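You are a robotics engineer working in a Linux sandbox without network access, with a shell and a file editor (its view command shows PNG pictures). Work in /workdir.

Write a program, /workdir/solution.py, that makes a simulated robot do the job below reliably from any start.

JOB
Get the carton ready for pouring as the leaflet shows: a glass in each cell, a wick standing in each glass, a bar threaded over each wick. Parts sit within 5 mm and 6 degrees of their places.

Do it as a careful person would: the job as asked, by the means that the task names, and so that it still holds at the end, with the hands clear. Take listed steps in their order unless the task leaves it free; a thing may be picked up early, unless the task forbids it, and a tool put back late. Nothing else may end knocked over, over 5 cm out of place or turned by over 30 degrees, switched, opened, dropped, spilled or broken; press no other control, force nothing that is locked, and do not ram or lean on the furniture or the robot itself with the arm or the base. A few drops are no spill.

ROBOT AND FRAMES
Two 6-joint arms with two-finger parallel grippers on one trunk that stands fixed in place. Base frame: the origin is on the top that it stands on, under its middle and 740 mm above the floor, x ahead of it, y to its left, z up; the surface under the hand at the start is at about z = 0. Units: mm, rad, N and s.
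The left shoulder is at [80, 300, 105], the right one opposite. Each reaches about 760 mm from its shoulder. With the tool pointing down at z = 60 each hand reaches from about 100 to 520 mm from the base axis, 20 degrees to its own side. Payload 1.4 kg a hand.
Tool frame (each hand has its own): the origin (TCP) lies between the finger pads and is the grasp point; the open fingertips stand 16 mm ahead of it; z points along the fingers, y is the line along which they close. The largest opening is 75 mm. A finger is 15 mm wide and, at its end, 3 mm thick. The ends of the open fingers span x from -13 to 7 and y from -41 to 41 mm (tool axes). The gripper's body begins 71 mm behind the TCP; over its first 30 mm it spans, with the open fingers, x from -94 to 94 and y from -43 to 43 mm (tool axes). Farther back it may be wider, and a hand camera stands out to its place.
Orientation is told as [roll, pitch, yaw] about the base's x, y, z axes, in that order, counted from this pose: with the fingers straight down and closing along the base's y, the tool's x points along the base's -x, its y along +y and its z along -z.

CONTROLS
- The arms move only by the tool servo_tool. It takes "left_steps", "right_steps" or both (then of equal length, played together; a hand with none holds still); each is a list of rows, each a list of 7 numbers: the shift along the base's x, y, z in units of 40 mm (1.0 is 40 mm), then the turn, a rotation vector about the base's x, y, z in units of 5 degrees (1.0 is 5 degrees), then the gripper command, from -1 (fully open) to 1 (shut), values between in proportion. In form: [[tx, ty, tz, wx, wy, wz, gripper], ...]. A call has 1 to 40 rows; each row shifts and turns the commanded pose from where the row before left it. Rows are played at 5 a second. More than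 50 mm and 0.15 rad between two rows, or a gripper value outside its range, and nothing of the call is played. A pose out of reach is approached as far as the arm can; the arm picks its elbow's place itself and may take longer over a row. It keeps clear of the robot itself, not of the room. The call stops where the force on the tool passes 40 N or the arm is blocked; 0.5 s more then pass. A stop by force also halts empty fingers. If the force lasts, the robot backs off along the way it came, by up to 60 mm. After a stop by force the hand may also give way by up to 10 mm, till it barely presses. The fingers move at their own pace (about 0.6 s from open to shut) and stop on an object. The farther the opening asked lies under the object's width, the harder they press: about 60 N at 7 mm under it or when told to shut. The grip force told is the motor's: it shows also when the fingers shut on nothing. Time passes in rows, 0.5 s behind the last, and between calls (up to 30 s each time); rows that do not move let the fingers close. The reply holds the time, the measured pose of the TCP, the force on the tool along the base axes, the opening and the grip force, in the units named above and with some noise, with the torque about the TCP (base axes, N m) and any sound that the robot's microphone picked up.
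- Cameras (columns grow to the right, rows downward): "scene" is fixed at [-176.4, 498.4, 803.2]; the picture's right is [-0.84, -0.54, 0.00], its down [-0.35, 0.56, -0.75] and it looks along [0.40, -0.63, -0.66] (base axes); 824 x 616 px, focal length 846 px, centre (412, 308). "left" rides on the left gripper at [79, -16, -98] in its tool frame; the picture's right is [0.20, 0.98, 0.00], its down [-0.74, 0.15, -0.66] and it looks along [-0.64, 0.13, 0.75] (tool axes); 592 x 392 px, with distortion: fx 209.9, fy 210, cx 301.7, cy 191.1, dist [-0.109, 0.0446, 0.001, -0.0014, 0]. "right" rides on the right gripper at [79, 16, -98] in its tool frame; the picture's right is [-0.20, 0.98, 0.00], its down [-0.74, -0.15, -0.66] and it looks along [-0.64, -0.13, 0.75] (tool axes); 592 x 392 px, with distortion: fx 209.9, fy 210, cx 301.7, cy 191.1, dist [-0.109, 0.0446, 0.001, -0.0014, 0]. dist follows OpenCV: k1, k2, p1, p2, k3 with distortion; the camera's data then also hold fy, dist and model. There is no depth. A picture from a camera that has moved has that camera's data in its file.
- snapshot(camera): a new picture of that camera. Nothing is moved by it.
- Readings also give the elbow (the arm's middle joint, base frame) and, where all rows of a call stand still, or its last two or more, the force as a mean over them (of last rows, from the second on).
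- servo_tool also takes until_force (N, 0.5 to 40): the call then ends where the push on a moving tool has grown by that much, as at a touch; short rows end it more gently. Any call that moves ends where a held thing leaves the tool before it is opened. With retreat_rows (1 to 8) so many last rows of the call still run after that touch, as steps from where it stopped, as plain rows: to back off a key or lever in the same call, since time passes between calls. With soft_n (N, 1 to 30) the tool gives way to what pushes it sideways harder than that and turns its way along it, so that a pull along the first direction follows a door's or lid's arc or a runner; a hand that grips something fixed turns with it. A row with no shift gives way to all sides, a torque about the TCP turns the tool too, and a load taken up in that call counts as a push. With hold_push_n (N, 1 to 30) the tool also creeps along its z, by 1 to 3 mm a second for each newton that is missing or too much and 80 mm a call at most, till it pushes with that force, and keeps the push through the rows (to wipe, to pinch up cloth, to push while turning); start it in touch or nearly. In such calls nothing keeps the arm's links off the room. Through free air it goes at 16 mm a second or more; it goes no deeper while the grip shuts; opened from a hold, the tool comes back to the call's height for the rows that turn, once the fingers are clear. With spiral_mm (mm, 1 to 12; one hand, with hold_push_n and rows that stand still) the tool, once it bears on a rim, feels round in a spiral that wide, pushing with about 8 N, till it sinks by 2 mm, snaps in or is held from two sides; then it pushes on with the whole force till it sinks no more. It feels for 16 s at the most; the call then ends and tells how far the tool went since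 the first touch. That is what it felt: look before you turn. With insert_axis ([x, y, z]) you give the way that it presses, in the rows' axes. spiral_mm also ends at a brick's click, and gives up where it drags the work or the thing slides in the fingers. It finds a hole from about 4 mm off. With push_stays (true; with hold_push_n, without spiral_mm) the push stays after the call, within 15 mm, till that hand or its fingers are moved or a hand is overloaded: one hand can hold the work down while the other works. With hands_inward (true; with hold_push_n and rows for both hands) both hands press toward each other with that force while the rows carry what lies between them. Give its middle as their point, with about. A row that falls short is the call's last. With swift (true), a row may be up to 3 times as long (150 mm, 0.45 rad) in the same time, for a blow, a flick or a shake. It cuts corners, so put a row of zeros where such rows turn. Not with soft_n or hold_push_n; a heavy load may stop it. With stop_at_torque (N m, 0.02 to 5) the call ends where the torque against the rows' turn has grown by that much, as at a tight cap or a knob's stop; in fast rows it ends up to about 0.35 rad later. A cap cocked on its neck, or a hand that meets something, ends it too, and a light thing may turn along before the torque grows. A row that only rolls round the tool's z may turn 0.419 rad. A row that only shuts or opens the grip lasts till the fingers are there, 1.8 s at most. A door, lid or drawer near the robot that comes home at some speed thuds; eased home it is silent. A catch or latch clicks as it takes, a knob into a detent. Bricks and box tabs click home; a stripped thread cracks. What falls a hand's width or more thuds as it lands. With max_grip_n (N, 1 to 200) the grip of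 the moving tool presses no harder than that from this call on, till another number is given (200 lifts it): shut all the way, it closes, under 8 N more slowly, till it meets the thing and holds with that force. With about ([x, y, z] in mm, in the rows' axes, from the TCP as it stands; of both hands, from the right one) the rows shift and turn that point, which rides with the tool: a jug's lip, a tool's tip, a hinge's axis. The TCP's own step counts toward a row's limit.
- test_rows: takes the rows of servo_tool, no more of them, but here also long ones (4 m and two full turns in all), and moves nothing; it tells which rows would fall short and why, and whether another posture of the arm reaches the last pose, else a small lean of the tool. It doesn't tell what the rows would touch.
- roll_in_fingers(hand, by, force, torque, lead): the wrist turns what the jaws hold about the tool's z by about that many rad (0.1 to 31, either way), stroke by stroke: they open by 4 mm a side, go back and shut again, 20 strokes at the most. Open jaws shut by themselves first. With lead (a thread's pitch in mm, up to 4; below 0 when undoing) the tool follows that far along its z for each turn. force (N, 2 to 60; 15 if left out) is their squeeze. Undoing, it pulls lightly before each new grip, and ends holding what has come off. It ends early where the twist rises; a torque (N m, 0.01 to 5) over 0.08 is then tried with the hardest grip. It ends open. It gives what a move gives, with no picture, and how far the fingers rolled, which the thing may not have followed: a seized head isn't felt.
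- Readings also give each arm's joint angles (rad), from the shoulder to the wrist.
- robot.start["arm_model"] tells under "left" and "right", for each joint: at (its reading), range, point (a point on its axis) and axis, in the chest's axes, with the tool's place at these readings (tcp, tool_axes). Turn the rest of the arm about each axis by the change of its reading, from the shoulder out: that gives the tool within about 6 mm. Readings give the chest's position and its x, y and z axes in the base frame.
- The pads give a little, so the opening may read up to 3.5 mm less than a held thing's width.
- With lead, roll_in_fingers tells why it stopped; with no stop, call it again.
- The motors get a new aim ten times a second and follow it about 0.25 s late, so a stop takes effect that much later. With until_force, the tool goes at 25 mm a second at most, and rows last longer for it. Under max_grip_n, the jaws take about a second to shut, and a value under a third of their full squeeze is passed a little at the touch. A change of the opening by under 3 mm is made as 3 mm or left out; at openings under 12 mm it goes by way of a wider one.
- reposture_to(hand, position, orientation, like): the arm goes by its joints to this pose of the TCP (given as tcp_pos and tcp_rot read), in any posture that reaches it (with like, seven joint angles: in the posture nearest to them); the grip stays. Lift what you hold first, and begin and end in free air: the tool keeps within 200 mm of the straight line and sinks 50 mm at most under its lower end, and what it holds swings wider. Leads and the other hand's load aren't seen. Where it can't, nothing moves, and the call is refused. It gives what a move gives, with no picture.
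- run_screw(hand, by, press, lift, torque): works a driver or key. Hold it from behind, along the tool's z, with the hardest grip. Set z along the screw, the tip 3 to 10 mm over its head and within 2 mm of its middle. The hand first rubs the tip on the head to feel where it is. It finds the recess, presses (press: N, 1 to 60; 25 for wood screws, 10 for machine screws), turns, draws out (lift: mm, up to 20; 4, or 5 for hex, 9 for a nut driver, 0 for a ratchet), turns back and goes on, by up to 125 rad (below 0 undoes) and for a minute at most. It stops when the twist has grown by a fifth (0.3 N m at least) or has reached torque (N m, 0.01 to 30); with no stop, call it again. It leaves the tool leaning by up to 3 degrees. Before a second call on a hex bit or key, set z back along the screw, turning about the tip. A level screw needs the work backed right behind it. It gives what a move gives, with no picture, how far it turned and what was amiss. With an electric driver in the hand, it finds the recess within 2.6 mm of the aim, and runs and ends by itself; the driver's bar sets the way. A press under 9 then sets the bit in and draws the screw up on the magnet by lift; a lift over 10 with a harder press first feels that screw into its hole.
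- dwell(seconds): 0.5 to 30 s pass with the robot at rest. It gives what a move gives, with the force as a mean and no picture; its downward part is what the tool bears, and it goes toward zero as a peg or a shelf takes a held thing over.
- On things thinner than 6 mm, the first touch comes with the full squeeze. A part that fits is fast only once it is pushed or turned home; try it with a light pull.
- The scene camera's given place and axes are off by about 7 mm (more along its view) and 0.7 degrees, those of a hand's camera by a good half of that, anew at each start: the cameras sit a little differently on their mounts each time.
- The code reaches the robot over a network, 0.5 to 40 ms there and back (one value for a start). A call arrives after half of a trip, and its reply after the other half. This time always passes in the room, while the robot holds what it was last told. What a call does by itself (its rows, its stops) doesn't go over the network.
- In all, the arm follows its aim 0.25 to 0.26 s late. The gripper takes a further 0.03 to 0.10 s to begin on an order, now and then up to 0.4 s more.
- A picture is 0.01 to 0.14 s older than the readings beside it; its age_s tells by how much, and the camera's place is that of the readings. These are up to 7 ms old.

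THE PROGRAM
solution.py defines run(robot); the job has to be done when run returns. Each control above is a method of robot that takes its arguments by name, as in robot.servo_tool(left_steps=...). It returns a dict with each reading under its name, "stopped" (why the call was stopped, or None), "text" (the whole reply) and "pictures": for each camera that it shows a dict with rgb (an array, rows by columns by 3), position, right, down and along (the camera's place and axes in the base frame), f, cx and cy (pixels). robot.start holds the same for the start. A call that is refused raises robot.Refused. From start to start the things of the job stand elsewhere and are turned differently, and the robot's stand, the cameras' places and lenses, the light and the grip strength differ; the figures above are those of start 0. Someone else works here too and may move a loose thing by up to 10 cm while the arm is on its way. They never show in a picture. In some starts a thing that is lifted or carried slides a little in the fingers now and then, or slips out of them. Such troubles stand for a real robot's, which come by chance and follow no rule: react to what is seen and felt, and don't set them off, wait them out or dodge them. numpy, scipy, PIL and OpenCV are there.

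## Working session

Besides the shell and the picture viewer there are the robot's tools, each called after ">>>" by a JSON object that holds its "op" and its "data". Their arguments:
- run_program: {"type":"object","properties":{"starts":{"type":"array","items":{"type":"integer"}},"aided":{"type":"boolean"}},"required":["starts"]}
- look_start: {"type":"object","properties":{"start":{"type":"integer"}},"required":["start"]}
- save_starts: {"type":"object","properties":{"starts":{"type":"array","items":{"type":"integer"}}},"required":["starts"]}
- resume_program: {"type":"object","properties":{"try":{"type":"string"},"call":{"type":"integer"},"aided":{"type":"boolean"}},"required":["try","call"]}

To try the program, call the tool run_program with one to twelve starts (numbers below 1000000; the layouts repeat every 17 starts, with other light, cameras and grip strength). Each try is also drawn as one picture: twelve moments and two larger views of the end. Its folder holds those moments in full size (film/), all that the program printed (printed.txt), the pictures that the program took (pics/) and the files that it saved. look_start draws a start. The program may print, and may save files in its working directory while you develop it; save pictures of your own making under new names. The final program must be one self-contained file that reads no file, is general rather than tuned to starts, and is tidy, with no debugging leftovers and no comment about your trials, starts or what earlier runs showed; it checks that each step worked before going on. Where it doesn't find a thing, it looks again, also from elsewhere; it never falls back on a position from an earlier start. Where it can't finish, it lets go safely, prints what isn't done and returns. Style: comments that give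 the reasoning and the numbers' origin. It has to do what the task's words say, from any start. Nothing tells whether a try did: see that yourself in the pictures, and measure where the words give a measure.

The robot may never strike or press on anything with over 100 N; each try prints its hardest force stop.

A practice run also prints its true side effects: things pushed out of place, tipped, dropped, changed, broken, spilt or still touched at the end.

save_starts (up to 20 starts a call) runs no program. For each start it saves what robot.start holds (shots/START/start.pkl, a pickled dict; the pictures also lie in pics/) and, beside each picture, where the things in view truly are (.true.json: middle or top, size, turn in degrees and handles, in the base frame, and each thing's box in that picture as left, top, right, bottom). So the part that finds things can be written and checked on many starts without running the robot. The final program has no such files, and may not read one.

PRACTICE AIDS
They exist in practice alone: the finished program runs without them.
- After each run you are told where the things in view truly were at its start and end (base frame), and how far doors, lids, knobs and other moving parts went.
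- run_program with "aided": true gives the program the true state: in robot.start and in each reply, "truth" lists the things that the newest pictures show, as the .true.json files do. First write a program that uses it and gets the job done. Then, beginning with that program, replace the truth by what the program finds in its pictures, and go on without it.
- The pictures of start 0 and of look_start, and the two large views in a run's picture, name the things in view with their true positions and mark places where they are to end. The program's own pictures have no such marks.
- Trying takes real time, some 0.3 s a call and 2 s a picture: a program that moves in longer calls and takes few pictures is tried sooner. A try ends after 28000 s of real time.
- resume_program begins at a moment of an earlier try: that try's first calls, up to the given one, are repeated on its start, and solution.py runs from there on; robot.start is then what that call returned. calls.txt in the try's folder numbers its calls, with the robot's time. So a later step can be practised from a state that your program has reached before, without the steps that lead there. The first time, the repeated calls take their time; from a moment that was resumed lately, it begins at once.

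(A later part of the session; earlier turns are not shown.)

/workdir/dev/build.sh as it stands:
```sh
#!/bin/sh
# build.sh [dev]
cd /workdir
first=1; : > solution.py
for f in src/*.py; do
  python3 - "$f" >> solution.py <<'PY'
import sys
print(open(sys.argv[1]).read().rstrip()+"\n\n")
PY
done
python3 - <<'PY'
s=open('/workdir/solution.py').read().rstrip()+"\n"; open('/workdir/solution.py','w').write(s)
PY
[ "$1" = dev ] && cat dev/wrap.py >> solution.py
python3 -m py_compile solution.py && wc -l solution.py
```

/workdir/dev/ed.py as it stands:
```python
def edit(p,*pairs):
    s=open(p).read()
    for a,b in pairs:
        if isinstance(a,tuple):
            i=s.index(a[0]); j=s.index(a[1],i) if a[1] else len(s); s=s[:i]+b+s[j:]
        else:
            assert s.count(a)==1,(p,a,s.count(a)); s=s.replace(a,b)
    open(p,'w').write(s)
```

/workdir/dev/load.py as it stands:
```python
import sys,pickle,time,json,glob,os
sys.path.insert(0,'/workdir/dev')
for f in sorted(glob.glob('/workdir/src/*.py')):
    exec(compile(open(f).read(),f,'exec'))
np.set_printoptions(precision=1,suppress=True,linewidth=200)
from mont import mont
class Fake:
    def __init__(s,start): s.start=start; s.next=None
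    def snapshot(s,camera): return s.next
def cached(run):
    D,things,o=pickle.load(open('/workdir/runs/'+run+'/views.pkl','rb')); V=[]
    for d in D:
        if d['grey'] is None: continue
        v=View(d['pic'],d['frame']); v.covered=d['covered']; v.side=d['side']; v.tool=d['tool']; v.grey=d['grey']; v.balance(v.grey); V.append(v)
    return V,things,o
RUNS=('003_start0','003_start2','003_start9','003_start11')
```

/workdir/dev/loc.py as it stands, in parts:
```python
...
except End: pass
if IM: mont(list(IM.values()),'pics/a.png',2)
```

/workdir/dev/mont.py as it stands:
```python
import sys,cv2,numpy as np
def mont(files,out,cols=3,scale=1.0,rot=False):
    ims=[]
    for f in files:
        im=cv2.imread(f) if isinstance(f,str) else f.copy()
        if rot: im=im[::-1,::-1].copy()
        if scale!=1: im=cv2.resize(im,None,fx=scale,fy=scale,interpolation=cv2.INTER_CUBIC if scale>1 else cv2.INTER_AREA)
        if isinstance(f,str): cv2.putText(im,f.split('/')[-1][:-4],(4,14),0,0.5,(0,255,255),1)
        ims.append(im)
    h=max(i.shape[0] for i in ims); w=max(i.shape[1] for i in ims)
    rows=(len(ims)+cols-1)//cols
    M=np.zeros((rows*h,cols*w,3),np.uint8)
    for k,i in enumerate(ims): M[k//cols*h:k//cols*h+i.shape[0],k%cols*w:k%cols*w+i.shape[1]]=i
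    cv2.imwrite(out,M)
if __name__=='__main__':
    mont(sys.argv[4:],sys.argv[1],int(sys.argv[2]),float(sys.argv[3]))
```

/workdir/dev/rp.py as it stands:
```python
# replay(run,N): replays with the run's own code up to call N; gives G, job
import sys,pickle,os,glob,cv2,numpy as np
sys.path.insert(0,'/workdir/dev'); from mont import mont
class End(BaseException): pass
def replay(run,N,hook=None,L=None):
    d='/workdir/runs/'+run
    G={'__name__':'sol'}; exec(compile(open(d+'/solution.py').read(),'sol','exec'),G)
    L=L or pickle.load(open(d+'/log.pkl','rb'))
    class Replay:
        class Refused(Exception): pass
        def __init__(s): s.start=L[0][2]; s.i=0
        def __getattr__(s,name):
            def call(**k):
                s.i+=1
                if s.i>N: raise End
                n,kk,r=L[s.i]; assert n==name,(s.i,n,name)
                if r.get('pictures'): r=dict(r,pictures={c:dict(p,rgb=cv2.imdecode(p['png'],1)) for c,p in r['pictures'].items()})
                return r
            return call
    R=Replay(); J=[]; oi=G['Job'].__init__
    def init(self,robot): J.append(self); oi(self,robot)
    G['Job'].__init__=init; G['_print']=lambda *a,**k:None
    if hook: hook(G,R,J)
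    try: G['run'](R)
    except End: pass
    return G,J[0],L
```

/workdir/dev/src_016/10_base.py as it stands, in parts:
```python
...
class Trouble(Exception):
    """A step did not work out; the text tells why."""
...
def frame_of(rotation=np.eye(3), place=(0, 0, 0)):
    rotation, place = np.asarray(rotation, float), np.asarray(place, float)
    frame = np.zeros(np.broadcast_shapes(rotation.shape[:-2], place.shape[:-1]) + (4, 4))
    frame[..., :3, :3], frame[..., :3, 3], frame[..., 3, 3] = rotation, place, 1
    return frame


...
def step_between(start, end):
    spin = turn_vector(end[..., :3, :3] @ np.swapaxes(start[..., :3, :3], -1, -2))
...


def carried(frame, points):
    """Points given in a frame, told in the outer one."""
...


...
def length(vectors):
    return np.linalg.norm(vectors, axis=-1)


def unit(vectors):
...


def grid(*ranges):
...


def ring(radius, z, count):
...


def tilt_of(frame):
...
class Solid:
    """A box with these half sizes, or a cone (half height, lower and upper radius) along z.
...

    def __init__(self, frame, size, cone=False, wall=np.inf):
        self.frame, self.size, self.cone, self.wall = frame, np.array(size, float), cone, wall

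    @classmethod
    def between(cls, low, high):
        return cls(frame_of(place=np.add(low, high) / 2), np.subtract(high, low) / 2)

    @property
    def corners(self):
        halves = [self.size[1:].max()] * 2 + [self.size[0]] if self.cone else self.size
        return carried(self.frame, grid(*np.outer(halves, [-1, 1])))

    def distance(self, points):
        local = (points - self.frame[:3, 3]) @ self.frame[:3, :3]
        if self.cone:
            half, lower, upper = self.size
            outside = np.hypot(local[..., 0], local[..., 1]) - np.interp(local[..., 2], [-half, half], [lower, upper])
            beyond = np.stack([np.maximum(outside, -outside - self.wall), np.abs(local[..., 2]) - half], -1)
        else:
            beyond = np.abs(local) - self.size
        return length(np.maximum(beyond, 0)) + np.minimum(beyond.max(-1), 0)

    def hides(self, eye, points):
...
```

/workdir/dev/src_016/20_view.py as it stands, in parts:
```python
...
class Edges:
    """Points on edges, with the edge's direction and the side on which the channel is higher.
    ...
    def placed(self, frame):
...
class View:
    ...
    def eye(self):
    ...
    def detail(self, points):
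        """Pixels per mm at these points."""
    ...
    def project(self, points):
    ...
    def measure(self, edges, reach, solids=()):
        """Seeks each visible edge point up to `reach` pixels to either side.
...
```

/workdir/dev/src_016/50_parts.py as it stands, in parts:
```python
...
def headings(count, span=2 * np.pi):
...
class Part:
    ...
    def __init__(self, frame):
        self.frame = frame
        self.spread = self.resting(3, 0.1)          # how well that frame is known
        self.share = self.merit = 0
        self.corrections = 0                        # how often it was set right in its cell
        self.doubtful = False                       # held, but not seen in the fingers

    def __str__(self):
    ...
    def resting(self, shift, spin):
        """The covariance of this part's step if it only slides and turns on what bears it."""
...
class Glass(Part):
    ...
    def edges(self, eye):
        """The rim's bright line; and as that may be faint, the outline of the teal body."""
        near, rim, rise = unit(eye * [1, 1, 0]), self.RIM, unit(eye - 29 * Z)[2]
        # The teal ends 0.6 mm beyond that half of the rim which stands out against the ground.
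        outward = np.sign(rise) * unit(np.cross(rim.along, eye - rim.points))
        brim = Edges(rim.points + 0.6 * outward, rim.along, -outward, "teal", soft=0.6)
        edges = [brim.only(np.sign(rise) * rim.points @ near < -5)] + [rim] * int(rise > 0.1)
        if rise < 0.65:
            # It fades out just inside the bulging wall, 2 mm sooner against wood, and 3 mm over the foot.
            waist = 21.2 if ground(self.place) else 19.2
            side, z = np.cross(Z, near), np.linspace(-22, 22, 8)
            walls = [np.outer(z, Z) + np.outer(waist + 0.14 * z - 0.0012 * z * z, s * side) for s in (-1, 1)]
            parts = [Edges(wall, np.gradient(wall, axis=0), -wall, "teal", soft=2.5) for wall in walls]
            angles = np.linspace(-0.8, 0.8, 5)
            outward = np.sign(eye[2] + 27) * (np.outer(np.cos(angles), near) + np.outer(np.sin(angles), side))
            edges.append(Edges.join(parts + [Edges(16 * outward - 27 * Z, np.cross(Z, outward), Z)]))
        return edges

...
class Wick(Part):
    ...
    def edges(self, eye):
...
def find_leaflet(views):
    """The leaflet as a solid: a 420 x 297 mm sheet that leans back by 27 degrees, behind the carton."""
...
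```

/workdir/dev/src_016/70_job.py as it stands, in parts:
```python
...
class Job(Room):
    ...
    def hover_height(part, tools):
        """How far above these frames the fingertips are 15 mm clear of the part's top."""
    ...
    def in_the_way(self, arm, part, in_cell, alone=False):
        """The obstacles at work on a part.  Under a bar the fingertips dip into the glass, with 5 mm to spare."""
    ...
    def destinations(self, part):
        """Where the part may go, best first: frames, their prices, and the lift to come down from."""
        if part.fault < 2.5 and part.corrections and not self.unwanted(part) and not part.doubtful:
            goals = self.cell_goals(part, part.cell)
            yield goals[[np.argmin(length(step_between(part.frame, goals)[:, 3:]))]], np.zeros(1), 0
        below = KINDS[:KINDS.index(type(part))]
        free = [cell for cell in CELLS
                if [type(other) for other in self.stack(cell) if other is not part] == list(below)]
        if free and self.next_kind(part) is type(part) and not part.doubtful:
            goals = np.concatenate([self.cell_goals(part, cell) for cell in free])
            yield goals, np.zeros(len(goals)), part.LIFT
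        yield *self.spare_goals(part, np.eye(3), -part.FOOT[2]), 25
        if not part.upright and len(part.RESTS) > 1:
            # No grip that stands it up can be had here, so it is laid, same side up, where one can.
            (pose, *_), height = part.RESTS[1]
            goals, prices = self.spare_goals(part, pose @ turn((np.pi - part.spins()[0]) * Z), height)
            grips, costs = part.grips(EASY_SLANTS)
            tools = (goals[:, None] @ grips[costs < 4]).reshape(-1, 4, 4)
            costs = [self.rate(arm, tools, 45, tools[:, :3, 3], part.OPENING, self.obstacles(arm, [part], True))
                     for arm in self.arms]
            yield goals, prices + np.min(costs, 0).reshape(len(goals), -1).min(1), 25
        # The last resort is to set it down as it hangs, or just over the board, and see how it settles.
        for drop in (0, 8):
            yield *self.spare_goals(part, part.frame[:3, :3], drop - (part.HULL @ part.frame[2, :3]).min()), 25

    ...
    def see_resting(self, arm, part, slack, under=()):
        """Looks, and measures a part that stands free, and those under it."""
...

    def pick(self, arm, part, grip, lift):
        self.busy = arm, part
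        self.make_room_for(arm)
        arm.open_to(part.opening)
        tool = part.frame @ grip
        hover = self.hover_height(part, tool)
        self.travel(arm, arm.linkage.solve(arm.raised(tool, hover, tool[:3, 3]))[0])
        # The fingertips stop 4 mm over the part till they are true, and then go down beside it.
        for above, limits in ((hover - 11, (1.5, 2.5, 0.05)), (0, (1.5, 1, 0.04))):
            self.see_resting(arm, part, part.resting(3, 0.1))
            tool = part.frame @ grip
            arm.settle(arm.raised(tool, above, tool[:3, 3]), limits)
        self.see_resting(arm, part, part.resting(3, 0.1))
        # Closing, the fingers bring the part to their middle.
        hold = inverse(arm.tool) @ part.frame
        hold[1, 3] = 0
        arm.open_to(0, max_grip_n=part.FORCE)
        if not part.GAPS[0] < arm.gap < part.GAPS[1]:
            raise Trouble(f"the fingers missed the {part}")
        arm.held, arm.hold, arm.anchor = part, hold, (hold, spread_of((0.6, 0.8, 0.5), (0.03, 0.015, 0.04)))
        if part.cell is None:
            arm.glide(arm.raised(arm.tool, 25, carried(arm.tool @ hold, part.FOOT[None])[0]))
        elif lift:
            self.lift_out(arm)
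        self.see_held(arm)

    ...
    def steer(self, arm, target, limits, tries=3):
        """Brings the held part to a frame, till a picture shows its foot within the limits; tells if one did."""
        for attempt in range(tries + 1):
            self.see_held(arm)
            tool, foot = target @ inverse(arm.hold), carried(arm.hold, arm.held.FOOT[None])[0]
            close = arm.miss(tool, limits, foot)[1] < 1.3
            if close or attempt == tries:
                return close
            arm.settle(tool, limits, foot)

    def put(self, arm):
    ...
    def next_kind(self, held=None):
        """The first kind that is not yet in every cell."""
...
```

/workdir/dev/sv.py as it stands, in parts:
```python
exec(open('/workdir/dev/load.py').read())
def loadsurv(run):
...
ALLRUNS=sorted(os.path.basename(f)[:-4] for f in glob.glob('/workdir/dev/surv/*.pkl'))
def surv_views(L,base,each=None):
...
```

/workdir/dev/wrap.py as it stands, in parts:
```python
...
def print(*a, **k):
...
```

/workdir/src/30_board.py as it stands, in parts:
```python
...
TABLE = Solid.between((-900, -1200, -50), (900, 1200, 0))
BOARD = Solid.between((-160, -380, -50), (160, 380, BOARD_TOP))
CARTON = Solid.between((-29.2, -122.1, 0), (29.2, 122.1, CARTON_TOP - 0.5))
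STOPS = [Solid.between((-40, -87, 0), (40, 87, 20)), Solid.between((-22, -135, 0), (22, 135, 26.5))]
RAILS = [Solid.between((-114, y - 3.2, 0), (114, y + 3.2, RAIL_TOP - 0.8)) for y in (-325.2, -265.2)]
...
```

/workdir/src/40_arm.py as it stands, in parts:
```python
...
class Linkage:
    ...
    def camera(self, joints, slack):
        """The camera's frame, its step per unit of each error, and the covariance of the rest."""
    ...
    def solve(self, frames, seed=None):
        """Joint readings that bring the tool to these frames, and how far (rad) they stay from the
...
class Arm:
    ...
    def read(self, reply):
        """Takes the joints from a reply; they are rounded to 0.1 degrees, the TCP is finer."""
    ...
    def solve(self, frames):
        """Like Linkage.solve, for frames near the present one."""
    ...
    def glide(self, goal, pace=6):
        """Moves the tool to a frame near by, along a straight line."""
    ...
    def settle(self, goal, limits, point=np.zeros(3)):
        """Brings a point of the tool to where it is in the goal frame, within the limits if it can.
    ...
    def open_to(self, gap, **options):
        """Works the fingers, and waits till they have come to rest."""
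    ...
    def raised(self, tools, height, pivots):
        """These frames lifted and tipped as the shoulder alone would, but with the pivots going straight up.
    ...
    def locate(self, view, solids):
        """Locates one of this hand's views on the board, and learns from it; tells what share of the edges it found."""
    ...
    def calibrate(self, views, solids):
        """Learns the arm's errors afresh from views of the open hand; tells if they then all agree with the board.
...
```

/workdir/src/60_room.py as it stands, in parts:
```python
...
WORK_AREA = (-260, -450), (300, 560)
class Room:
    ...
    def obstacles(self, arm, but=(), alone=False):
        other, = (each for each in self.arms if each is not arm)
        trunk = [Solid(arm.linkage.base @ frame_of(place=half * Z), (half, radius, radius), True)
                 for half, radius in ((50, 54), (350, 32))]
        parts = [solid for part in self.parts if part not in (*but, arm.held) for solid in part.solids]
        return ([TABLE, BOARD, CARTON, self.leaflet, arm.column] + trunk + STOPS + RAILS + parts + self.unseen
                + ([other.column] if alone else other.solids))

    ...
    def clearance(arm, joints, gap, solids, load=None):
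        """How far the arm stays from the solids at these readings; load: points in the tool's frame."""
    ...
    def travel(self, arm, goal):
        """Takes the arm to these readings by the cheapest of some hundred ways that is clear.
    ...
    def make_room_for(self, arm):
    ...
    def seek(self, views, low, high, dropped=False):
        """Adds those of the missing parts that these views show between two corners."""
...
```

```bash
cd /workdir; export OMP_NUM_THREADS=1; cat > dev/shot.py <<'EOF'
# shot.py run call...: overlays of the tracks made at these calls, by the run's own code
exec(open('/workdir/dev/rp.py').read())
run=sys.argv[1]; N=list(map(int,sys.argv[2:])); IM=[]
def hook(G,R,J):
    ot=G['Part'].track; done=set()
    def track(self,views,slack,solids,*a):
        ok=ot(self,views,slack,solids,*a)
        if R.i in N and R.i not in done:
            done.add(R.i)
            for v in views[:2]:
                size=int(np.clip(130*v.detail(self.place),60,330)); sc=400/size; px=np.round(v.project(self.place))
                rgb=v.rgb[...,::-1].copy(); rgb[v.covered>0]=rgb[v.covered>0]*0.8+[40,0,0]
                im=cv2.resize(cv2.getRectSubPix(rgb,(size+1,size+1),tuple(map(float,px))),None,fx=sc,fy=sc,interpolation=cv2.INTER_CUBIC)
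                for e in self.edges(G['carried'](G['inverse'](self.frame),v.eye[None])[0]):
                    e=e.placed(self.frame); pts,sl,found,w,soft=v.measure(e,2,solids)
                    for P,cols in ((e.points,[(255,0,255)]*len(e.points)),(pts,[(0,255,0) if abs(f)<1 and k>.2 else (0,0,255) for f,k in zip(found,w)])):
                        for q,c in zip(v.project(P),cols):
                            q=(q-px+size/2+.5)*sc-.5; cv2.circle(im,(int(round(q[0])),int(round(q[1]))),1 if c[0] else 2,c,-1)
                cv2.putText(im,str(R.i),(4,16),0,.55,(0,255,255),1); IM.append(im)
        return ok
    G['Part'].track=track
replay(run,max(N),hook)
mont(IM,os.environ.get('OUT','pics/a.png'),4)
EOF
(OUT=pics/b.png python3 dev/shot.py 016_start31 168 175 & OUT=pics/c.png python3 dev/shot.py 016_start42 192 201; wait); python3 dev/mont.py pics/a.png 1 1 pics/b.png pics/c.png
python3 - <<'EOF'
import pickle,numpy as np
L=pickle.load(open('/workdir/runs/016_start42/log.pkl','rb'))
for i,(n,k,r) in enumerate(L[:165]):
    if i>135:
        T=[(t['centre'],t['tilt']) for t in r.get('truth') or [] if t['name']=='petal glass' and t['centre'][1]>100]
        print(i,n,k.get('camera') or len(k.get('right_steps') or []),r.get('right_tcp_pos'),r.get('right_contact_force'),r.get('sound'),T if n=='snapshot' else '')
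EOF
```

```text
136 servo_tool 5 [311.3, -124.9, 72.3] [0.9, 0.1, -1.2] None 
137 snapshot right None None None [([384.0, 144.0, 43.0], 0)]
138 snapshot scene None None None [([384.0, 144.0, 43.0], 0)]
139 servo_tool 5 [310.6, -126.7, 72.5] [-0.2, 0.7, -1.1] None 
140 servo_tool 5 [312.1, -124.7, 72.6] [-0.5, 0.1, -1.4] None 
141 servo_tool 5 [311.6, -125.6, 72.7] [0.2, -1.0, -1.1] None 
142 snapshot right None None None [([384.0, 144.0, 43.0], 0)]
143 snapshot scene None None None [([384.0, 144.0, 43.0], 0)]
144 servo_tool 6 [311.9, -126.4, 69.8] [-0.8, -0.1, -1.1] None 
145 snapshot right None None None [([384.0, 144.0, 43.0], 0)]
146 snapshot scene None None None [([384.0, 144.0, 43.0], 0)]
147 servo_tool 1 [312.0, -126.3, 69.9] [-0.2, 0.1, -0.4] None 
148 servo_tool 11 [313.4, -126.3, 111.2] [0.2, 0.1, 0.0] None 
149 snapshot right None None None [([384.0, 144.0, 43.0], 0)]
150 servo_tool 1 [313.4, -126.2, 111.3] [0.7, 0.1, -0.7] None 
151 servo_tool 15 [378.6, 148.8, 117.2] [0.7, 0.4, 1.1] None 
152 snapshot right None None None []
153 servo_tool 1 [378.6, 148.7, 117.2] [0.5, 1.5, -0.5] None 
154 servo_tool 11 [377.7, 145.5, 147.4] [1.4, 1.9, 0.3] None 
155 servo_tool 1 [378.6, 146.4, 147.8] [0.7, 0.2, -0.1] None 
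156 servo_tool 9 [352.5, 19.2, 173.9] [-0.7, -1.3, -2.6] None 
157 snapshot right None None None []
158 servo_tool 14 [263.1, 39.0, 174.6] [0.1, -0.3, -1.0] None 
159 snapshot right None None None []
160 servo_tool 28 [260.2, -49.5, 174.1] [0.3, 0.3, 0.4] None 
161 snapshot right None None None []
162 servo_tool 8 [340.7, 12.7, 172.6] [-0.2, -0.6, -1.0] None 
163 snapshot right None None None []
164 snapshot scene None None None []
```

View /workdir/pics/a.png

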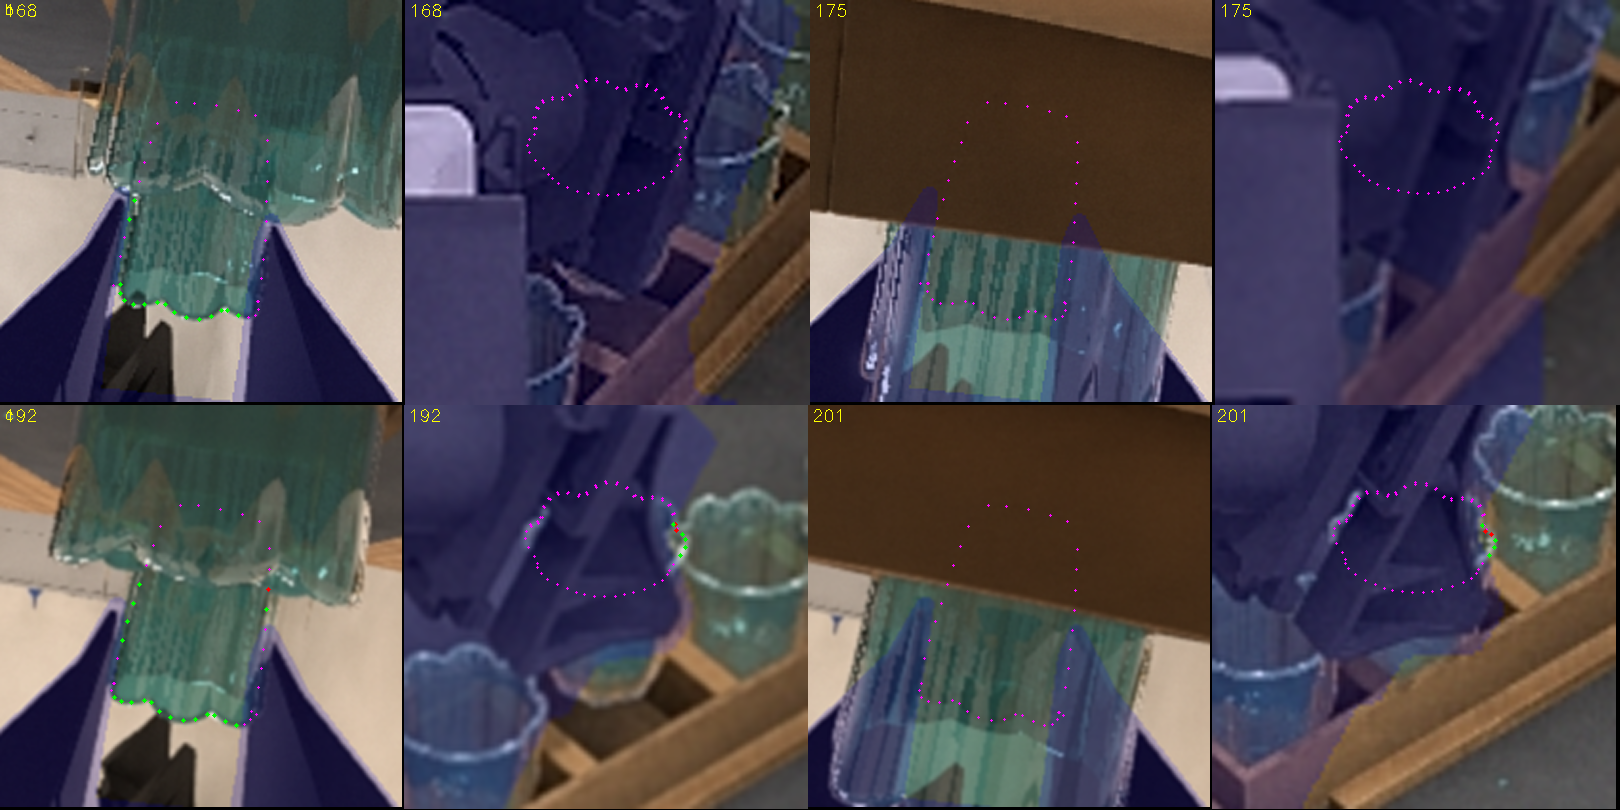

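```bash
cd /workdir; export OMP_NUM_THREADS=1; sed -n 64,116p runs/016_start28/trace.txt | cut -c1-170; python3 dev/shot.py 016_start28 142 148 166 171 174 180 266
```

```text
Found [('glass', [217.6, 260.9, 21.5], 1.48, 0.28)]
glass [217.6 260.9  21.5] left 19.0 fault inf
    #161 glass MOVED 0.39 (0.22 0.42) at [222.9 263.7  21.6] moved [5.3 2.9 0. ] tilt 85 yaw 65 err [2.9 3.7 0.6] true tilt 84 yaw -93
      settle (1.5, 2.5, 0.05) calls 1 from [  6.9   2.6 -10.5  -2.    0.4  -2.9] to [ 1.3  0.7 -1.3 -0.5 -0.   0.3] worst 1.0
    #163 glass ok 0.32 (0.33 0.42) at [223.  263.1  21.6] moved [ 0.1 -0.6 -0. ] tilt 85 yaw 62 err [3.  3.1 0.6] true tilt 84 yaw -93
      settle (1.5, 1, 0.04) calls 2 from [  1.4   0.2 -47.3   2.    7.8   0. ] to [ 0.1 -0.2  0.2 -0.2  0.4 -0.1] worst 0.2
    #166 glass MOVED 0.38 (0.25 0.42) at [222.3 264.8  21.6] moved [-0.7  1.6  0. ] tilt 87 yaw -75 err [2.3 4.8 0.6] true tilt 84 yaw -93
    #171 glass MOVED 0.58 (0.44 0.61) at [219.8 264.8  33. ] moved [ 0.1 -0.  -2.3] tilt 92 yaw -86 err [ 2.8  1.8 -1. ] true tilt 83 yaw -92
glass to [-35.  270.   34.5] cost 5.1
    #174 glass MOVED 0.69 (0.37 0.77) at [-31.9 280.9  52.1] moved [ 3.4  8.4 -1.5] tilt 95 yaw 160 err [ 3.1  5.9 -4.9] true tilt 74 yaw 149
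Trouble: the glass has slid too far to go there
    #177 glass ok 0.72 (0.76 0.00) at [-31.7 281.5  52.1] moved [ 0.3  0.3 -0.1] tilt 95 yaw 160 err [ 3.3  6.5 -4.9] true tilt 74 yaw 149
glass to [-105.   210.    41.3] cost 1.3
    #180 glass MOVED 0.60 (0.38 0.90) at [-103.8  212.8   63.3] moved [ 1.2 -1.4 -0.3] tilt 92 yaw -151 err [-0.8  5.8 -6.7] true tilt 70 yaw -168
    #182 glass MOVED 0.60 (0.47 0.86) at [-104.5  213.6   62.2] moved [-0.7  0.9 -1.4] tilt 95 yaw -157 err [-1.5  6.6 -7.8] true tilt 70 yaw -168
      settle (2, 3, 0.05) calls 3 from [-1.1 -4.  -3.9 -6.8 -0.2  2.3] to [ 0.3 -0.5  1.2 -0.2 -0.9  0.3] worst 0.4
    #187 glass ok 0.60 (0.77 0.00) at [-105.6  210.8   58.1] moved [-0.4  0.6 -0.8] tilt 93 yaw -153 err [-1.6  6.8 -8.9] true tilt 66 yaw -170
    #189 glass ok 0.65 (0.83 0.00) at [-105.3  210.1   58.3] moved [-0.1 -0.  -0.7] tilt 94 yaw -153 err [-1.3  6.1 -8.7] true tilt 66 yaw -170
      settle (0.8, 1.2, 0.025) calls 2 from [  0.3  -0.7 -14.    1.8  -1.3   0.6] to [-0.5  0.2  0.3  0.5 -0.1  0.6] worst 0.7
    #193 glass MOVED 0.50 (0.41 0.91) at [-104.3  207.4   46.6] moved [-0.  -2.   2.2] tilt 89 yaw -143 err [-1.3  4.4 -5.4] true tilt 67 yaw -169
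      settle (0.8, 1.2, 0.025) calls 3 from [ 0.5  2.7  0.2  9.   3.2 -4. ] to [ 0.3 -0.3  0.4  0.8  0.6 -0.3] worst 0.5
    #198 glass MOVED 0.72 (0.60 0.79) at [-105.7  212.9   43.3] moved [-1.7  3.1 -1. ] tilt 92 yaw -150 err [-2.7  7.9 -5.7] true tilt 72 yaw -168
      settle (0.8, 1.2, 0.025) calls 2 from [ 1.5 -3.1  1.6  5.  -2.2 -2.5] to [ 0.3 -0.1  0.8  0.  -0.3  0.1] worst 0.6
    #202 glass ok 0.74 (0.75 0.00) at [-105.4  207.2   43.6] moved [ 1.3 -1.9  0.4] tilt 96 yaw -157 err [-1.4  6.2 -5.4] true tilt 74 yaw -168
    #205 glass MOVED 0.77 (0.71 0.84) at [-106.   209.6   39. ] moved [ 0.9 -0.2  0.3] tilt 96 yaw -158 err [-2.   7.6 -5. ] true tilt 75 yaw -168
    #207 glass MOVED 0.77 (0.75 0.87) at [-105.6  209.2   38.6] moved [ 0.4 -0.3 -0.3] tilt 96 yaw -157 err [-1.6  7.2 -5.4] true tilt 75 yaw -168
      settle (0.8, 1.2, 0.025) calls 2 from [ 0.6  0.2  4.6 -1.3 -3.4  0.7] to [-0.2  0.2 -0.5 -1.  -0.4 -0.1] worst 0.4
    #211 glass ok 0.80 (0.73 0.82) at [-104.4  209.5   44.2] moved [ 0.  -0.   0.1] tilt 95 yaw -156 err [-1.4  7.5 -5.8] true tilt 74 yaw -168
    #214 glass ok 0.77 (0.74 0.81) at [-104.5  209.6   41.7] moved [ 0.2 -0.1  0. ] tilt 95 yaw -157 err [-1.5  6.6 -5.3] true tilt 74 yaw -168
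    #217 glass MOVED 0.42 (0.29 0.50) at [-101.7  211.6   41.1] moved [ 2.7  2.1 -0.2] tilt 94 yaw -155 err [-1.7 12.6  7.1] true tilt 84 yaw -162
glass [-101.7  211.6   41.1] left 3.7 fault inf
    #220 glass MOVED 0.55 (0.11 0.64) at [-102.7  203.8   41.2] moved [-1.  -7.8  0.1] tilt 93 yaw -161 err [-2.7  4.8  7.2] true tilt 84 yaw -162
      settle (1.5, 2.5, 0.05) calls 2 from [  0.4  -4.3 -14.4  13.9 -16.5  -6.6] to [ 0.3 -0.4 -1.6 -0.2 -0.4 -0.7] worst 0.7
    #223 glass ok 0.55 (0.61 0.66) at [-103.   203.3   41. ] moved [-0.3 -0.5 -0.2] tilt 94 yaw -161 err [-3.   4.3  7. ] true tilt 84 yaw -162
      settle (1.5, 1, 0.04) calls 3 from [  0.4  -1.1 -45.4  12.1   5.5  -0.1] to [ 0.6 -0.4 -0.4  0.3  0.3  0.1] worst 0.5
    #227 glass ok 0.72 (0.70 0.79) at [-102.9  202.5   40.3] moved [ 0.1 -0.8 -0.7] tilt 95 yaw -163 err [-2.9  3.5  6.3] true tilt 84 yaw -162
    #232 glass MOVED 0.72 (0.54 0.74) at [-98.5 195.1  60.6] moved [ 2.7 -3.7 -3.7] tilt 89 yaw -154 err [-0.5 -0.9  1.6] true tilt 78 yaw -165
glass to [-105.   210.    34.5] cost 0.7
    #235 glass MOVED 0.70 (0.49 0.71) at [-104.   208.1   56.4] moved [ 0.9 -3.1 -3.6] tilt 73 yaw 175 err [ 1.  -2.9 -1.6] true tilt 71 yaw 137
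    #237 glass ok 0.67 (0.76 0.00) at [-103.8  207.9   56.3] moved [ 0.2 -0.2 -0. ] tilt 72 yaw 177 err [ 1.2 -3.1 -1.7] true tilt 71 yaw 137
      settle (2, 3, 0.05) calls 1 from [-1.5  3.9  1.4 18.8 -4.7  2.3] to [ 0.3 -0.3  1.   0.2 -0.7  0.3] worst 0.3
    #240 glass ok 0.70 (0.74 0.78) at [-105.6  210.7   51.6] moved [ 0.1 -0.   0.4] tilt 83 yaw 160 err [ 0.4 -2.3 -1.4] true tilt 81 yaw 144
    #242 glass ok 0.67 (0.72 0.77) at [-105.6  210.6   51.6] moved [ 0.1 -0.   0.4] tilt 83 yaw 160 err [ 0.4 -2.4 -1.4] true tilt 81 yaw 144
      settle (0.8, 1.2, 0.025) calls 2 from [  0.7  -1.  -14.2   2.3   2.5   0.1] to [ 0.1  0.2  0.2 -0.1 -0.  -0.1] worst 0.3
    #246 glass ok 0.67 (0.71 0.80) at [-104.4  209.5   37.1] moved [-0.  -0.   0.4] tilt 84 yaw 159 err [ 0.6 -2.5 -1.9] true tilt 82 yaw 144
    #249 glass MOVED 0.67 (0.64 0.76) at [-104.9  210.6   34.5] moved [-0.4  0.3  1.8] tilt 88 yaw 154 err [ 0.1 -2.4 -0.5] true tilt 82 yaw 144
    #251 glass ok 0.65 (0.76 0.00) at [-105.   210.5   34.6] moved [-0.1 -0.   0. ] tilt 89 yaw 154 err [ 0.  -2.5 -0.4] true tilt 82 yaw 144
      settle (0.8, 1.2, 0.025) calls 4 from [ 1.  -1.6  0.  -8.4  2.2 -3.1] to [-0.1 -0.6  0.1 -1.1 -0.2  0.8] worst 0.8
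    #257 glass ok 0.65 (0.72 0.75) at [-104.9  210.1   36.8] moved [-0.   0.1 -0. ] tilt 84 yaw 158 err [ 0.1 -2.9 -0.2] true tilt 78 yaw 139
    #260 glass ok 0.62 (0.72 0.74) at [-104.9  210.1   36.1] moved [-0.  -0.  -0.1] tilt 84 yaw 158 err [ 0.1 -2.9  0.1] true tilt 78 yaw 139
    #263 glass MOVED 0.62 (0.47 0.67) at [-107.1  210.4   34.4] moved [-2.2  0.3 -0.1] tilt 84 yaw 149 err [-1.1 -0.6  0.4] true tilt 84 yaw 143
glass [-107.1  210.4   34.4] left 3.8 fault inf
    #266 glass MOVED 0.63 (0.44 0.62) at [-104.9  210.3   34.5] moved [ 2.2 -0.1  0.1] tilt 89 yaw 154 err [ 1.1 -0.7  0.5] true tilt 84 yaw 143
```

View /workdir/pics/a.png

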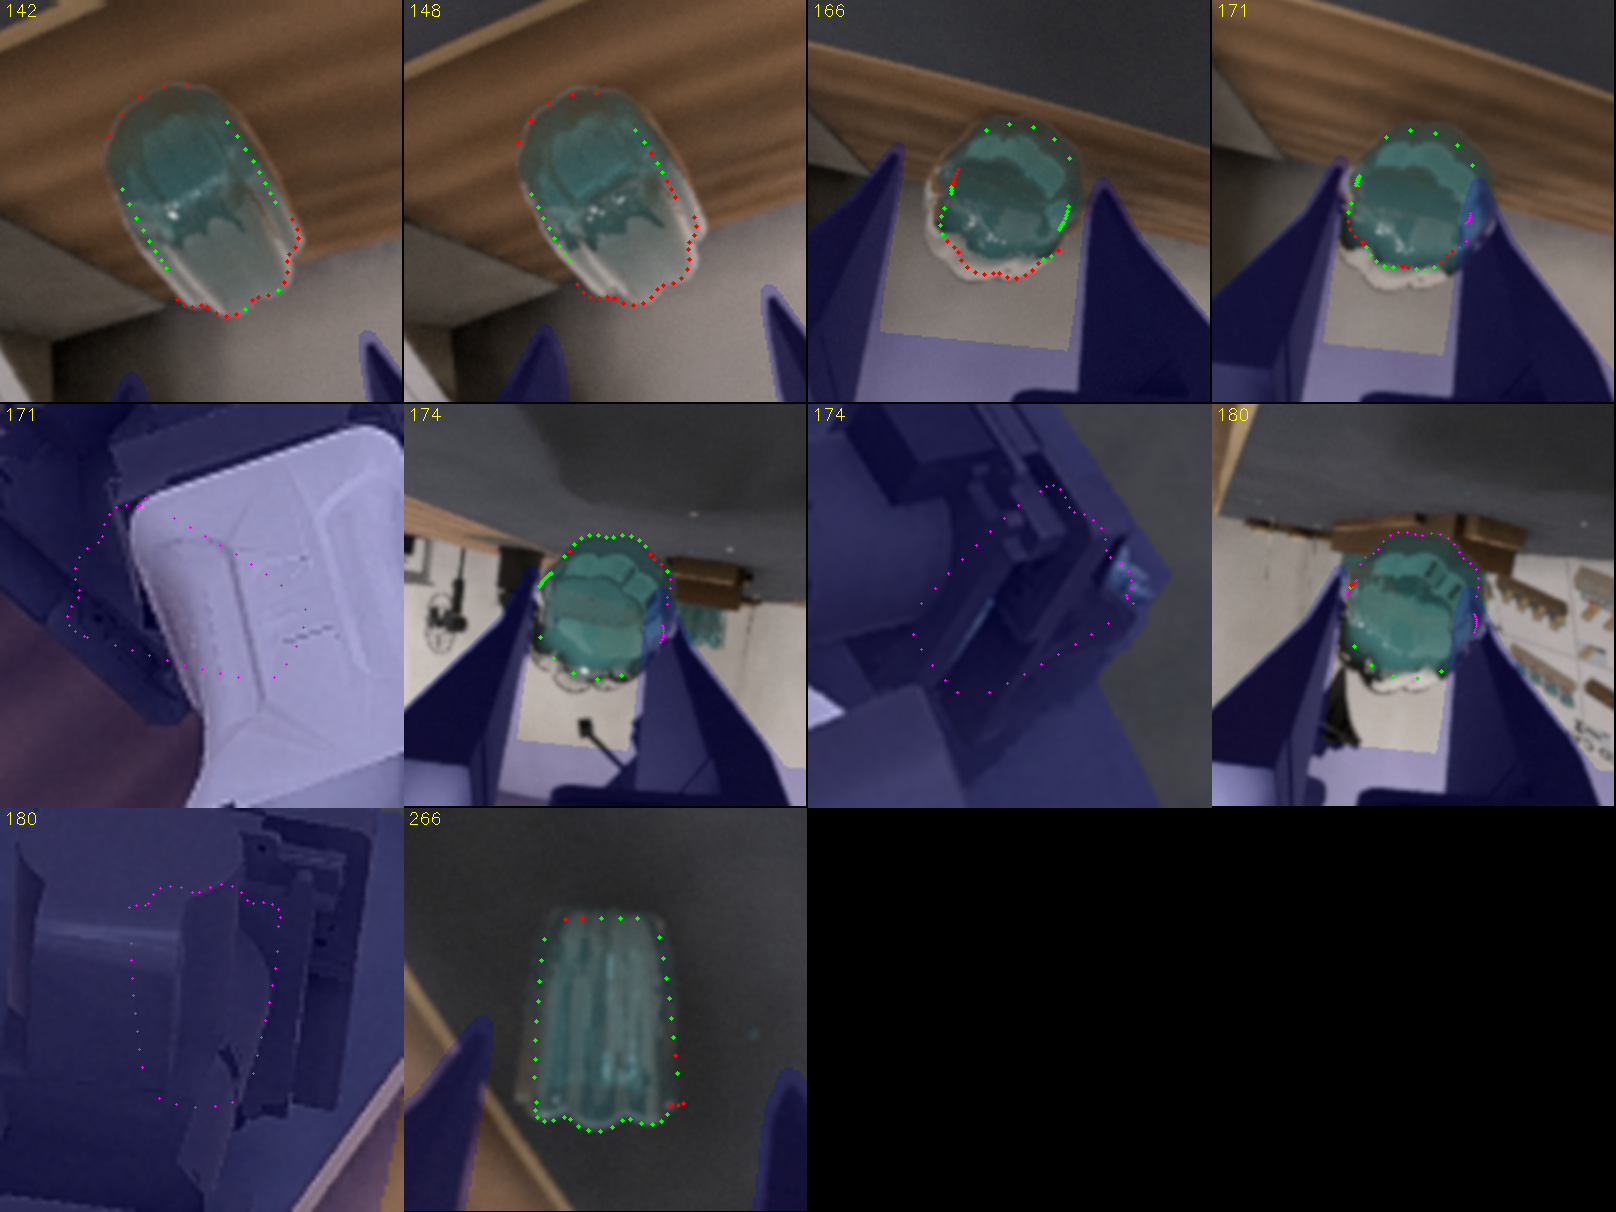

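```bash
cd /workdir; export OMP_NUM_THREADS=1; python3 - <<'EOF'
exec(open('dev/ed.py').read())
edit('src/10_base.py',
(('    @property\n    def corners(self):','    def distance'),
'''    @property
    def corners(self):
        if self.cone:
            half, lower, upper = self.size
            return carried(self.frame, np.concatenate([ring(lower, -half, 12), ring(upper, half, 12)]))
        return carried(self.frame, grid(*np.outer(self.size, [-1, 1])))

'''))
edit('src/30_board.py',
('''BOARD = Solid.between(''','''# Behind the table is a wall, and by its far left corner a tall shelf.
WALLS = [Solid.between((365, -1200, 0), (900, 1200, 900)), Solid.between((40, 700, 0), (900, 1200, 900))]
BOARD = Solid.between('''))
edit('src/60_room.py',
('''        return ([TABLE, BOARD, CARTON, self.leaflet, arm.column] + trunk + STOPS + RAILS + parts + self.unseen
                + ([other.column] if alone else other.solids))''',
'''        return ([TABLE, BOARD, CARTON, self.leaflet, arm.column] + WALLS + trunk + STOPS + RAILS + parts
                + self.unseen + ([other.column] if alone else other.solids))'''))
edit('src/50_parts.py',
('''        self.doubtful = False                       # held, but not seen in the fingers
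''','''        self.moved = False                          # whether the last look found that it had moved
        self.doubtful = False                       # held so that it cannot be watched into a cell
'''),
('''    @property
    def solids(self):
        return [Solid(self.frame @ frame_of(place=z * Z)''','''    def twin_near(self, frame):
        """The part's frame, turned as near to that one as it can be without a difference to the fingers."""
        twins = self.frame @ frame_of(self.TWINS if self.upright or len(self.RESTS) == 1 else headings(360))
        return twins[np.argmin(length(step_between(frame, twins)[:, 3:]))]

    @property
    def solids(self):
        return [Solid(self.frame @ frame_of(place=z * Z)'''),
('''        outward = np.sign(rise) * unit(np.cross(rim.along, eye - rim.points))
        brim = Edges(rim.points + 0.6 * outward, rim.along, -outward, "teal", soft=0.6)
''','''        # Seen through the whole glass from its foot, that edge is bent by some mm.
        outward = np.sign(rise) * unit(np.cross(rim.along, eye - rim.points))
        brim = Edges(rim.points + 0.6 * outward, rim.along, -outward, "teal", soft=0.6 if rise > -0.6 else 3)
'''))
edit('src/70_job.py',
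('''        if free and self.next_kind(part) is type(part) and not part.doubtful:''',
'''        if free and self.next_kind(part) is type(part) and part.upright and not part.doubtful:'''),
(('''    def pick(self, arm, part, grip, lift):''','''        self.see_resting(arm, part, part.resting(3, 0.1))
        # Closing'''),
'''    def approach(self, arm, part, tool, limits, point=np.zeros(3)):
        """Settles the tool on a frame that the last look has changed, unless the hand would meet something there."""
        joints = np.array([arm.joints, arm.linkage.solve(tool, arm.joints)[0]])
        here, there = self.clearance(arm, joints, arm.gap, self.in_the_way(arm, part, True))
        # The arm's balls are padded, and the fingertips land about 1 mm off in any case.
        if there < min(here, 0) - 1.5:
            raise Trouble(f"there is no room for the hand at the {part}")
        arm.settle(tool, limits, point)

    def pick(self, arm, part, grip, lift):
        self.busy, planned = (arm, part), part.frame
        self.make_room_for(arm)
        arm.open_to(part.opening)
        tool = planned @ grip
        hover = self.hover_height(part, tool)
        self.travel(arm, arm.linkage.solve(arm.raised(tool, hover, tool[:3, 3]))[0])
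        # The fingertips stop 4 mm over the part till they are true, and then go down beside it.
        for above, limits in ((hover - 11, (1.5, 2.5, 0.05)), (0, (1.5, 1, 0.04))):
            self.see_resting(arm, part, part.resting(3, 0.1))
            tool = part.twin_near(planned) @ grip
            self.approach(arm, part, arm.raised(tool, above, tool[:3, 3]), limits)
'''),
('''        if part.cell is None:
            arm.glide(''','''        # With the slanted grip on a lying part, the carton would hide it from the hand's camera.
        part.doubtful = not part.upright
        if part.cell is None:
            arm.glide('''),
('''            arm.settle(tool, limits, foot)
''','''            self.approach(arm, arm.held, tool, limits, foot)
'''))
EOF
cat > dev/retrack.py <<'EOF'
# retrack.py run call...: redo the tracks of these calls with the present Part code
exec(open('/workdir/dev/rp.py').read())
S={}; exec(open('/workdir/dev/load.py').read(),S)
run=sys.argv[1]; lo,hi=map(int,sys.argv[2:4])
def hook(G,R,J):
    ot=G['Part'].track
    def track(self,views,slack,solids,*a):
        if lo<=R.i<=hi:
            p=S[type(self).__name__](self.frame.copy()); p.spread=self.spread.copy(); ok=p.track(views,slack,solids,*a)
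            eye=G['carried'](G['inverse'](self.frame),views[0].eye[None])[0]
            new='%s rise %.2f | new %s %s share %.2f merits %s at %s tilt %.0f'%(R.i,G['unit'](eye-[0,0,29])[2],ok,p.moved,p.share,np.round(p.merits,2).tolist(),p.place,np.degrees(G['tilt_of'](p.frame)))
        ok=ot(self,views,slack,solids,*a)
        if lo<=R.i<=hi: print(new,'| old',G['TRACE'][-1].strip()[5:].split(' moved')[0],G['TRACE'][-1].split(' err')[-1])
        return ok
    G['Part'].track=track
replay(run,hi,hook)
EOF
python3 dev/retrack.py 016_start28 140 182
```

```text
142 rise -0.88 | new True True share 0.47 merits [0.36, 0.5] at [216.8 257.6  21.5] tilt 84 | old glass MOVED 0.35 (0.26 0.40) at [218.4 257.6  21.5]  [-1.6 -2.4  0.5] true tilt 84 yaw -93
148 rise -0.91 | new True False share 0.29 merits [0.29, 0.34] at [218.7 258.1  21.5] tilt 84 | old glass LOST 0.25 (0.26 0.31) at [218.4 257.6  21.5]  [-1.6 -2.4  0.5] true tilt 84 yaw -93
158 rise 0.86 | new True False share 0.85 merits [0.66, 0.68] at [ 0.6 92.9 45.9] tilt 0 | old glass ok 0.85 (0.66 0.68) at [ 0.6 92.9 45.9]  [-0.4 -0.1 -0.1] true tilt 0 yaw -45
158 rise 0.75 | new True False share 0.96 merits [0.74, 0.75] at [-0.2 32.3 45.9] tilt 0 | old glass ok 0.96 (0.74 0.75) at [-0.2 32.3 45.9]  [-0.2  0.3 -0.1] true tilt 0 yaw -45
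161 rise -0.89 | new True True share 0.60 merits [0.39, 0.56] at [223.  264.7  21.5] tilt 85 | old glass MOVED 0.39 (0.22 0.42) at [222.9 263.7  21.6]  [2.9 3.7 0.6] true tilt 84 yaw -93
163 rise -0.91 | new True False share 0.48 merits [0.46, 0.56] at [223.  263.2  21.5] tilt 85 | old glass ok 0.32 (0.33 0.42) at [223.  263.1  21.6]  [3.  3.1 0.6] true tilt 84 yaw -93
166 rise -0.98 | new True True share 0.44 merits [0.29, 0.5] at [223.4 265.4  21.5] tilt 87 | old glass MOVED 0.38 (0.25 0.42) at [222.3 264.8  21.6]  [2.3 4.8 0.6] true tilt 84 yaw -93
171 rise -0.99 | new True True share 0.72 merits [0.6, 0.8] at [219.6 264.3  33.3] tilt 91 | old glass MOVED 0.58 (0.44 0.61) at [219.8 264.8  33. ]  [ 2.8  1.8 -1. ] true tilt 83 yaw -92
174 rise -1.00 | new True True share 0.80 merits [0.59, 0.9] at [-32.5 279.5  52.3] tilt 94 | old glass MOVED 0.69 (0.37 0.77) at [-31.9 280.9  52.1]  [ 3.1  5.9 -4.9] true tilt 74 yaw 149
177 rise -1.00 | new True False share 0.80 merits [0.91, 0.0] at [-32.  280.6  52.2] tilt 95 | old glass ok 0.72 (0.76 0.00) at [-31.7 281.5  52.1]  [ 3.3  6.5 -4.9] true tilt 74 yaw 149
180 rise -1.00 | new True True share 0.65 merits [0.38, 0.91] at [-106.4  215.9   64.5] tilt 85 | old glass MOVED 0.60 (0.38 0.90) at [-103.8  212.8   63.3]  [-0.8  5.8 -6.7] true tilt 70 yaw -168
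182 rise -1.00 | new True True share 0.80 merits [0.47, 0.87] at [-104.3  213.3   68.3] tilt 80 | old glass MOVED 0.60 (0.47 0.86) at [-104.5  213.6   62.2]  [-1.5  6.6 -7.8] true tilt 70 yaw -168
```

```bash
cd /workdir; export OMP_NUM_THREADS=1; python3 - <<'EOF'
exec(open('dev/ed.py').read())
edit('src/50_parts.py',
('''        # Seen through the whole glass from its foot, that edge is bent by some mm.
''',''),
('''soft=0.6 if rise > -0.6 else 3)''','''soft=0.6 + bent)'''),
('''"teal", soft=2.5) for wall''','''"teal", soft=2.5 + bent) for wall'''),
('''        # The teal ends 0.6 mm beyond''','''        # Seen from its foot, through all its length, the glass bends its own outline by up to 6 mm.
        bent = 15 * max(-0.6 - rise, 0)
        # The teal ends 0.6 mm beyond'''))
EOF
python3 dev/retrack.py 016_start28 140 182 | grep -v ^158
```

```text
142 rise -0.88 | new True False share 0.50 merits [0.51, 0.56] at [218.  259.5  21.5] tilt 85 | old glass MOVED 0.35 (0.26 0.40) at [218.4 257.6  21.5]  [-1.6 -2.4  0.5] true tilt 84 yaw -93
148 rise -0.91 | new True False share 0.50 merits [0.47, 0.52] at [219.5 257.6  21.5] tilt 84 | old glass LOST 0.25 (0.26 0.31) at [218.4 257.6  21.5]  [-1.6 -2.4  0.5] true tilt 84 yaw -93
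161 rise -0.89 | new True False share 0.69 merits [0.65, 0.69] at [217.6 260.9  21.5] tilt 85 | old glass MOVED 0.39 (0.22 0.42) at [222.9 263.7  21.6]  [2.9 3.7 0.6] true tilt 84 yaw -93
163 rise -0.91 | new True False share 0.63 merits [0.67, 0.72] at [223.4 263.7  21.5] tilt 85 | old glass ok 0.32 (0.33 0.42) at [223.  263.1  21.6]  [3.  3.1 0.6] true tilt 84 yaw -93
166 rise -0.98 | new True True share 0.74 merits [0.66, 0.79] at [224.9 264.6  21.5] tilt 87 | old glass MOVED 0.38 (0.25 0.42) at [222.3 264.8  21.6]  [2.3 4.8 0.6] true tilt 84 yaw -93
171 rise -0.99 | new True False share 0.80 merits [0.81, 0.0] at [219.8 265.3  35.1] tilt 86 | old glass MOVED 0.58 (0.44 0.61) at [219.8 264.8  33. ]  [ 2.8  1.8 -1. ] true tilt 83 yaw -92
174 rise -1.00 | new True False share 0.80 merits [0.86, 0.0] at [-35.1 272.8  53.6] tilt 83 | old glass MOVED 0.69 (0.37 0.77) at [-31.9 280.9  52.1]  [ 3.1  5.9 -4.9] true tilt 74 yaw 149
177 rise -1.00 | new True False share 0.80 merits [0.85, 0.0] at [-32.  280.8  52.2] tilt 95 | old glass ok 0.72 (0.76 0.00) at [-31.7 281.5  52.1]  [ 3.3  6.5 -4.9] true tilt 74 yaw 149
180 rise -1.00 | new True True share 0.50 merits [0.54, 0.85] at [-105.   213.7   62.5] tilt 92 | old glass MOVED 0.60 (0.38 0.90) at [-103.8  212.8   63.3]  [-0.8  5.8 -6.7] true tilt 70 yaw -168
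182 rise -1.00 | new True True share 0.50 merits [0.52, 0.8] at [-104.   213.3   61.9] tilt 92 | old glass MOVED 0.60 (0.47 0.86) at [-104.5  213.6   62.2]  [-1.5  6.6 -7.8] true tilt 70 yaw -168
```

```bash
cd /workdir; export OMP_NUM_THREADS=1; cat > dev/sv2.py <<'EOF'
exec(open('/workdir/dev/sv.py').read())
_p=print
for run in sys.argv[1:] or ALLRUNS:
    L=loadsurv(run); job=Room(Fake(L[0][2]))
    arms,own=surv_views(L,job.arms[0].linkage.given_base,lambda a,v:a.locate(v,[]))
    views=[]
    for s,a in arms.items(): assert a.calibrate(own[s],[CARTON]); views+=[v for v in own[s] if v.located]
    job.leaflet=find_leaflet(views); print=lambda *a:None; t=time.process_time(); job.seek(views,*WORK_AREA); print=_p
    T={}
    for n,k,r in L:
        for t_ in r.get('truth') or []: T[(t_['name'],tuple(t_['centre']))]=t_
    o=[np.array(c)*[1,1,0] for (n,c) in T if n=='pouring carton'][0]
    out=[]
    for p in job.parts:
        c=[t_ for (n,_),t_ in T.items() if str(p) in n.split()]; e=[length(np.array(x['centre'])-o-p.place) for x in c]; i=np.argmin(e)
        bad=e[i]>1.5 or abs(np.degrees(tilt_of(p.frame))-c[i]['tilt'])>8
        if bad or (isinstance(p,Glass) and p.merit<0.4): out.append('%s%s err %.1f tilt %d/%d m %.2f'%('!!'*int(e[i]>4),p,e[i],np.degrees(tilt_of(p.frame)),c[i]['tilt'],p.merit))
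    print(run,len(job.parts),out,'%.0fs'%(time.process_time()-t),flush=True)
EOF
R=$(ls dev/surv | sed 's/.pkl//' | grep -v -e 013_start5 -e 013_start9 -e 006_start3); (python3 dev/sv2.py $(echo "$R" | head -12) > /tmp/a.txt 2>&1 &  python3 dev/sv2.py $(echo "$R" | tail -n +13) > /tmp/b.txt 2>&1; wait); cat /tmp/a.txt /tmp/b.txt
```

```text
006_start0 12 [] 7s
006_start1 12 [] 7s
006_start4 12 [] 7s
006_start5 12 [] 6s
006_start6 12 [] 7s
012_start2 12 [] 7s
012_start7 12 [] 7s
012_start8 12 [] 8s
012_start9 12 [] 8s
013_start10 12 [] 7s
013_start11 12 ['glass err 1.2 tilt 84/84 m 0.29'] 9s
013_start16 12 ['glass err 1.8 tilt 84/84 m 0.35'] 8s
014_start11 12 ['glass err 1.7 tilt 83/84 m 0.30'] 9s
014_start12 12 [] 8s
014_start13 12 ['glass err 1.8 tilt 83/83 m 0.45'] 9s
014_start14 12 ['glass err 1.5 tilt 83/84 m 0.42'] 8s
014_start16 12 ['glass err 1.6 tilt 83/84 m 0.42'] 9s
014_start3 12 ['glass err 0.8 tilt 84/84 m 0.36'] 7s
016_start20 12 ['glass err 0.6 tilt 84/84 m 0.37'] 8s
016_start28 12 ['glass err 0.4 tilt 0/0 m 0.36', 'glass err 2.0 tilt 83/84 m 0.26'] 6s
016_start31 12 ['glass err 1.5 tilt 83/84 m 0.42'] 9s
016_start33 12 ['glass err 1.9 tilt 83/84 m 0.31'] 8s
016_start35 12 [] 9s
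016_start42 12 [] 7s
```

```bash
cd /workdir; dev/build.sh dev
```

```text
2059 solution.py
```

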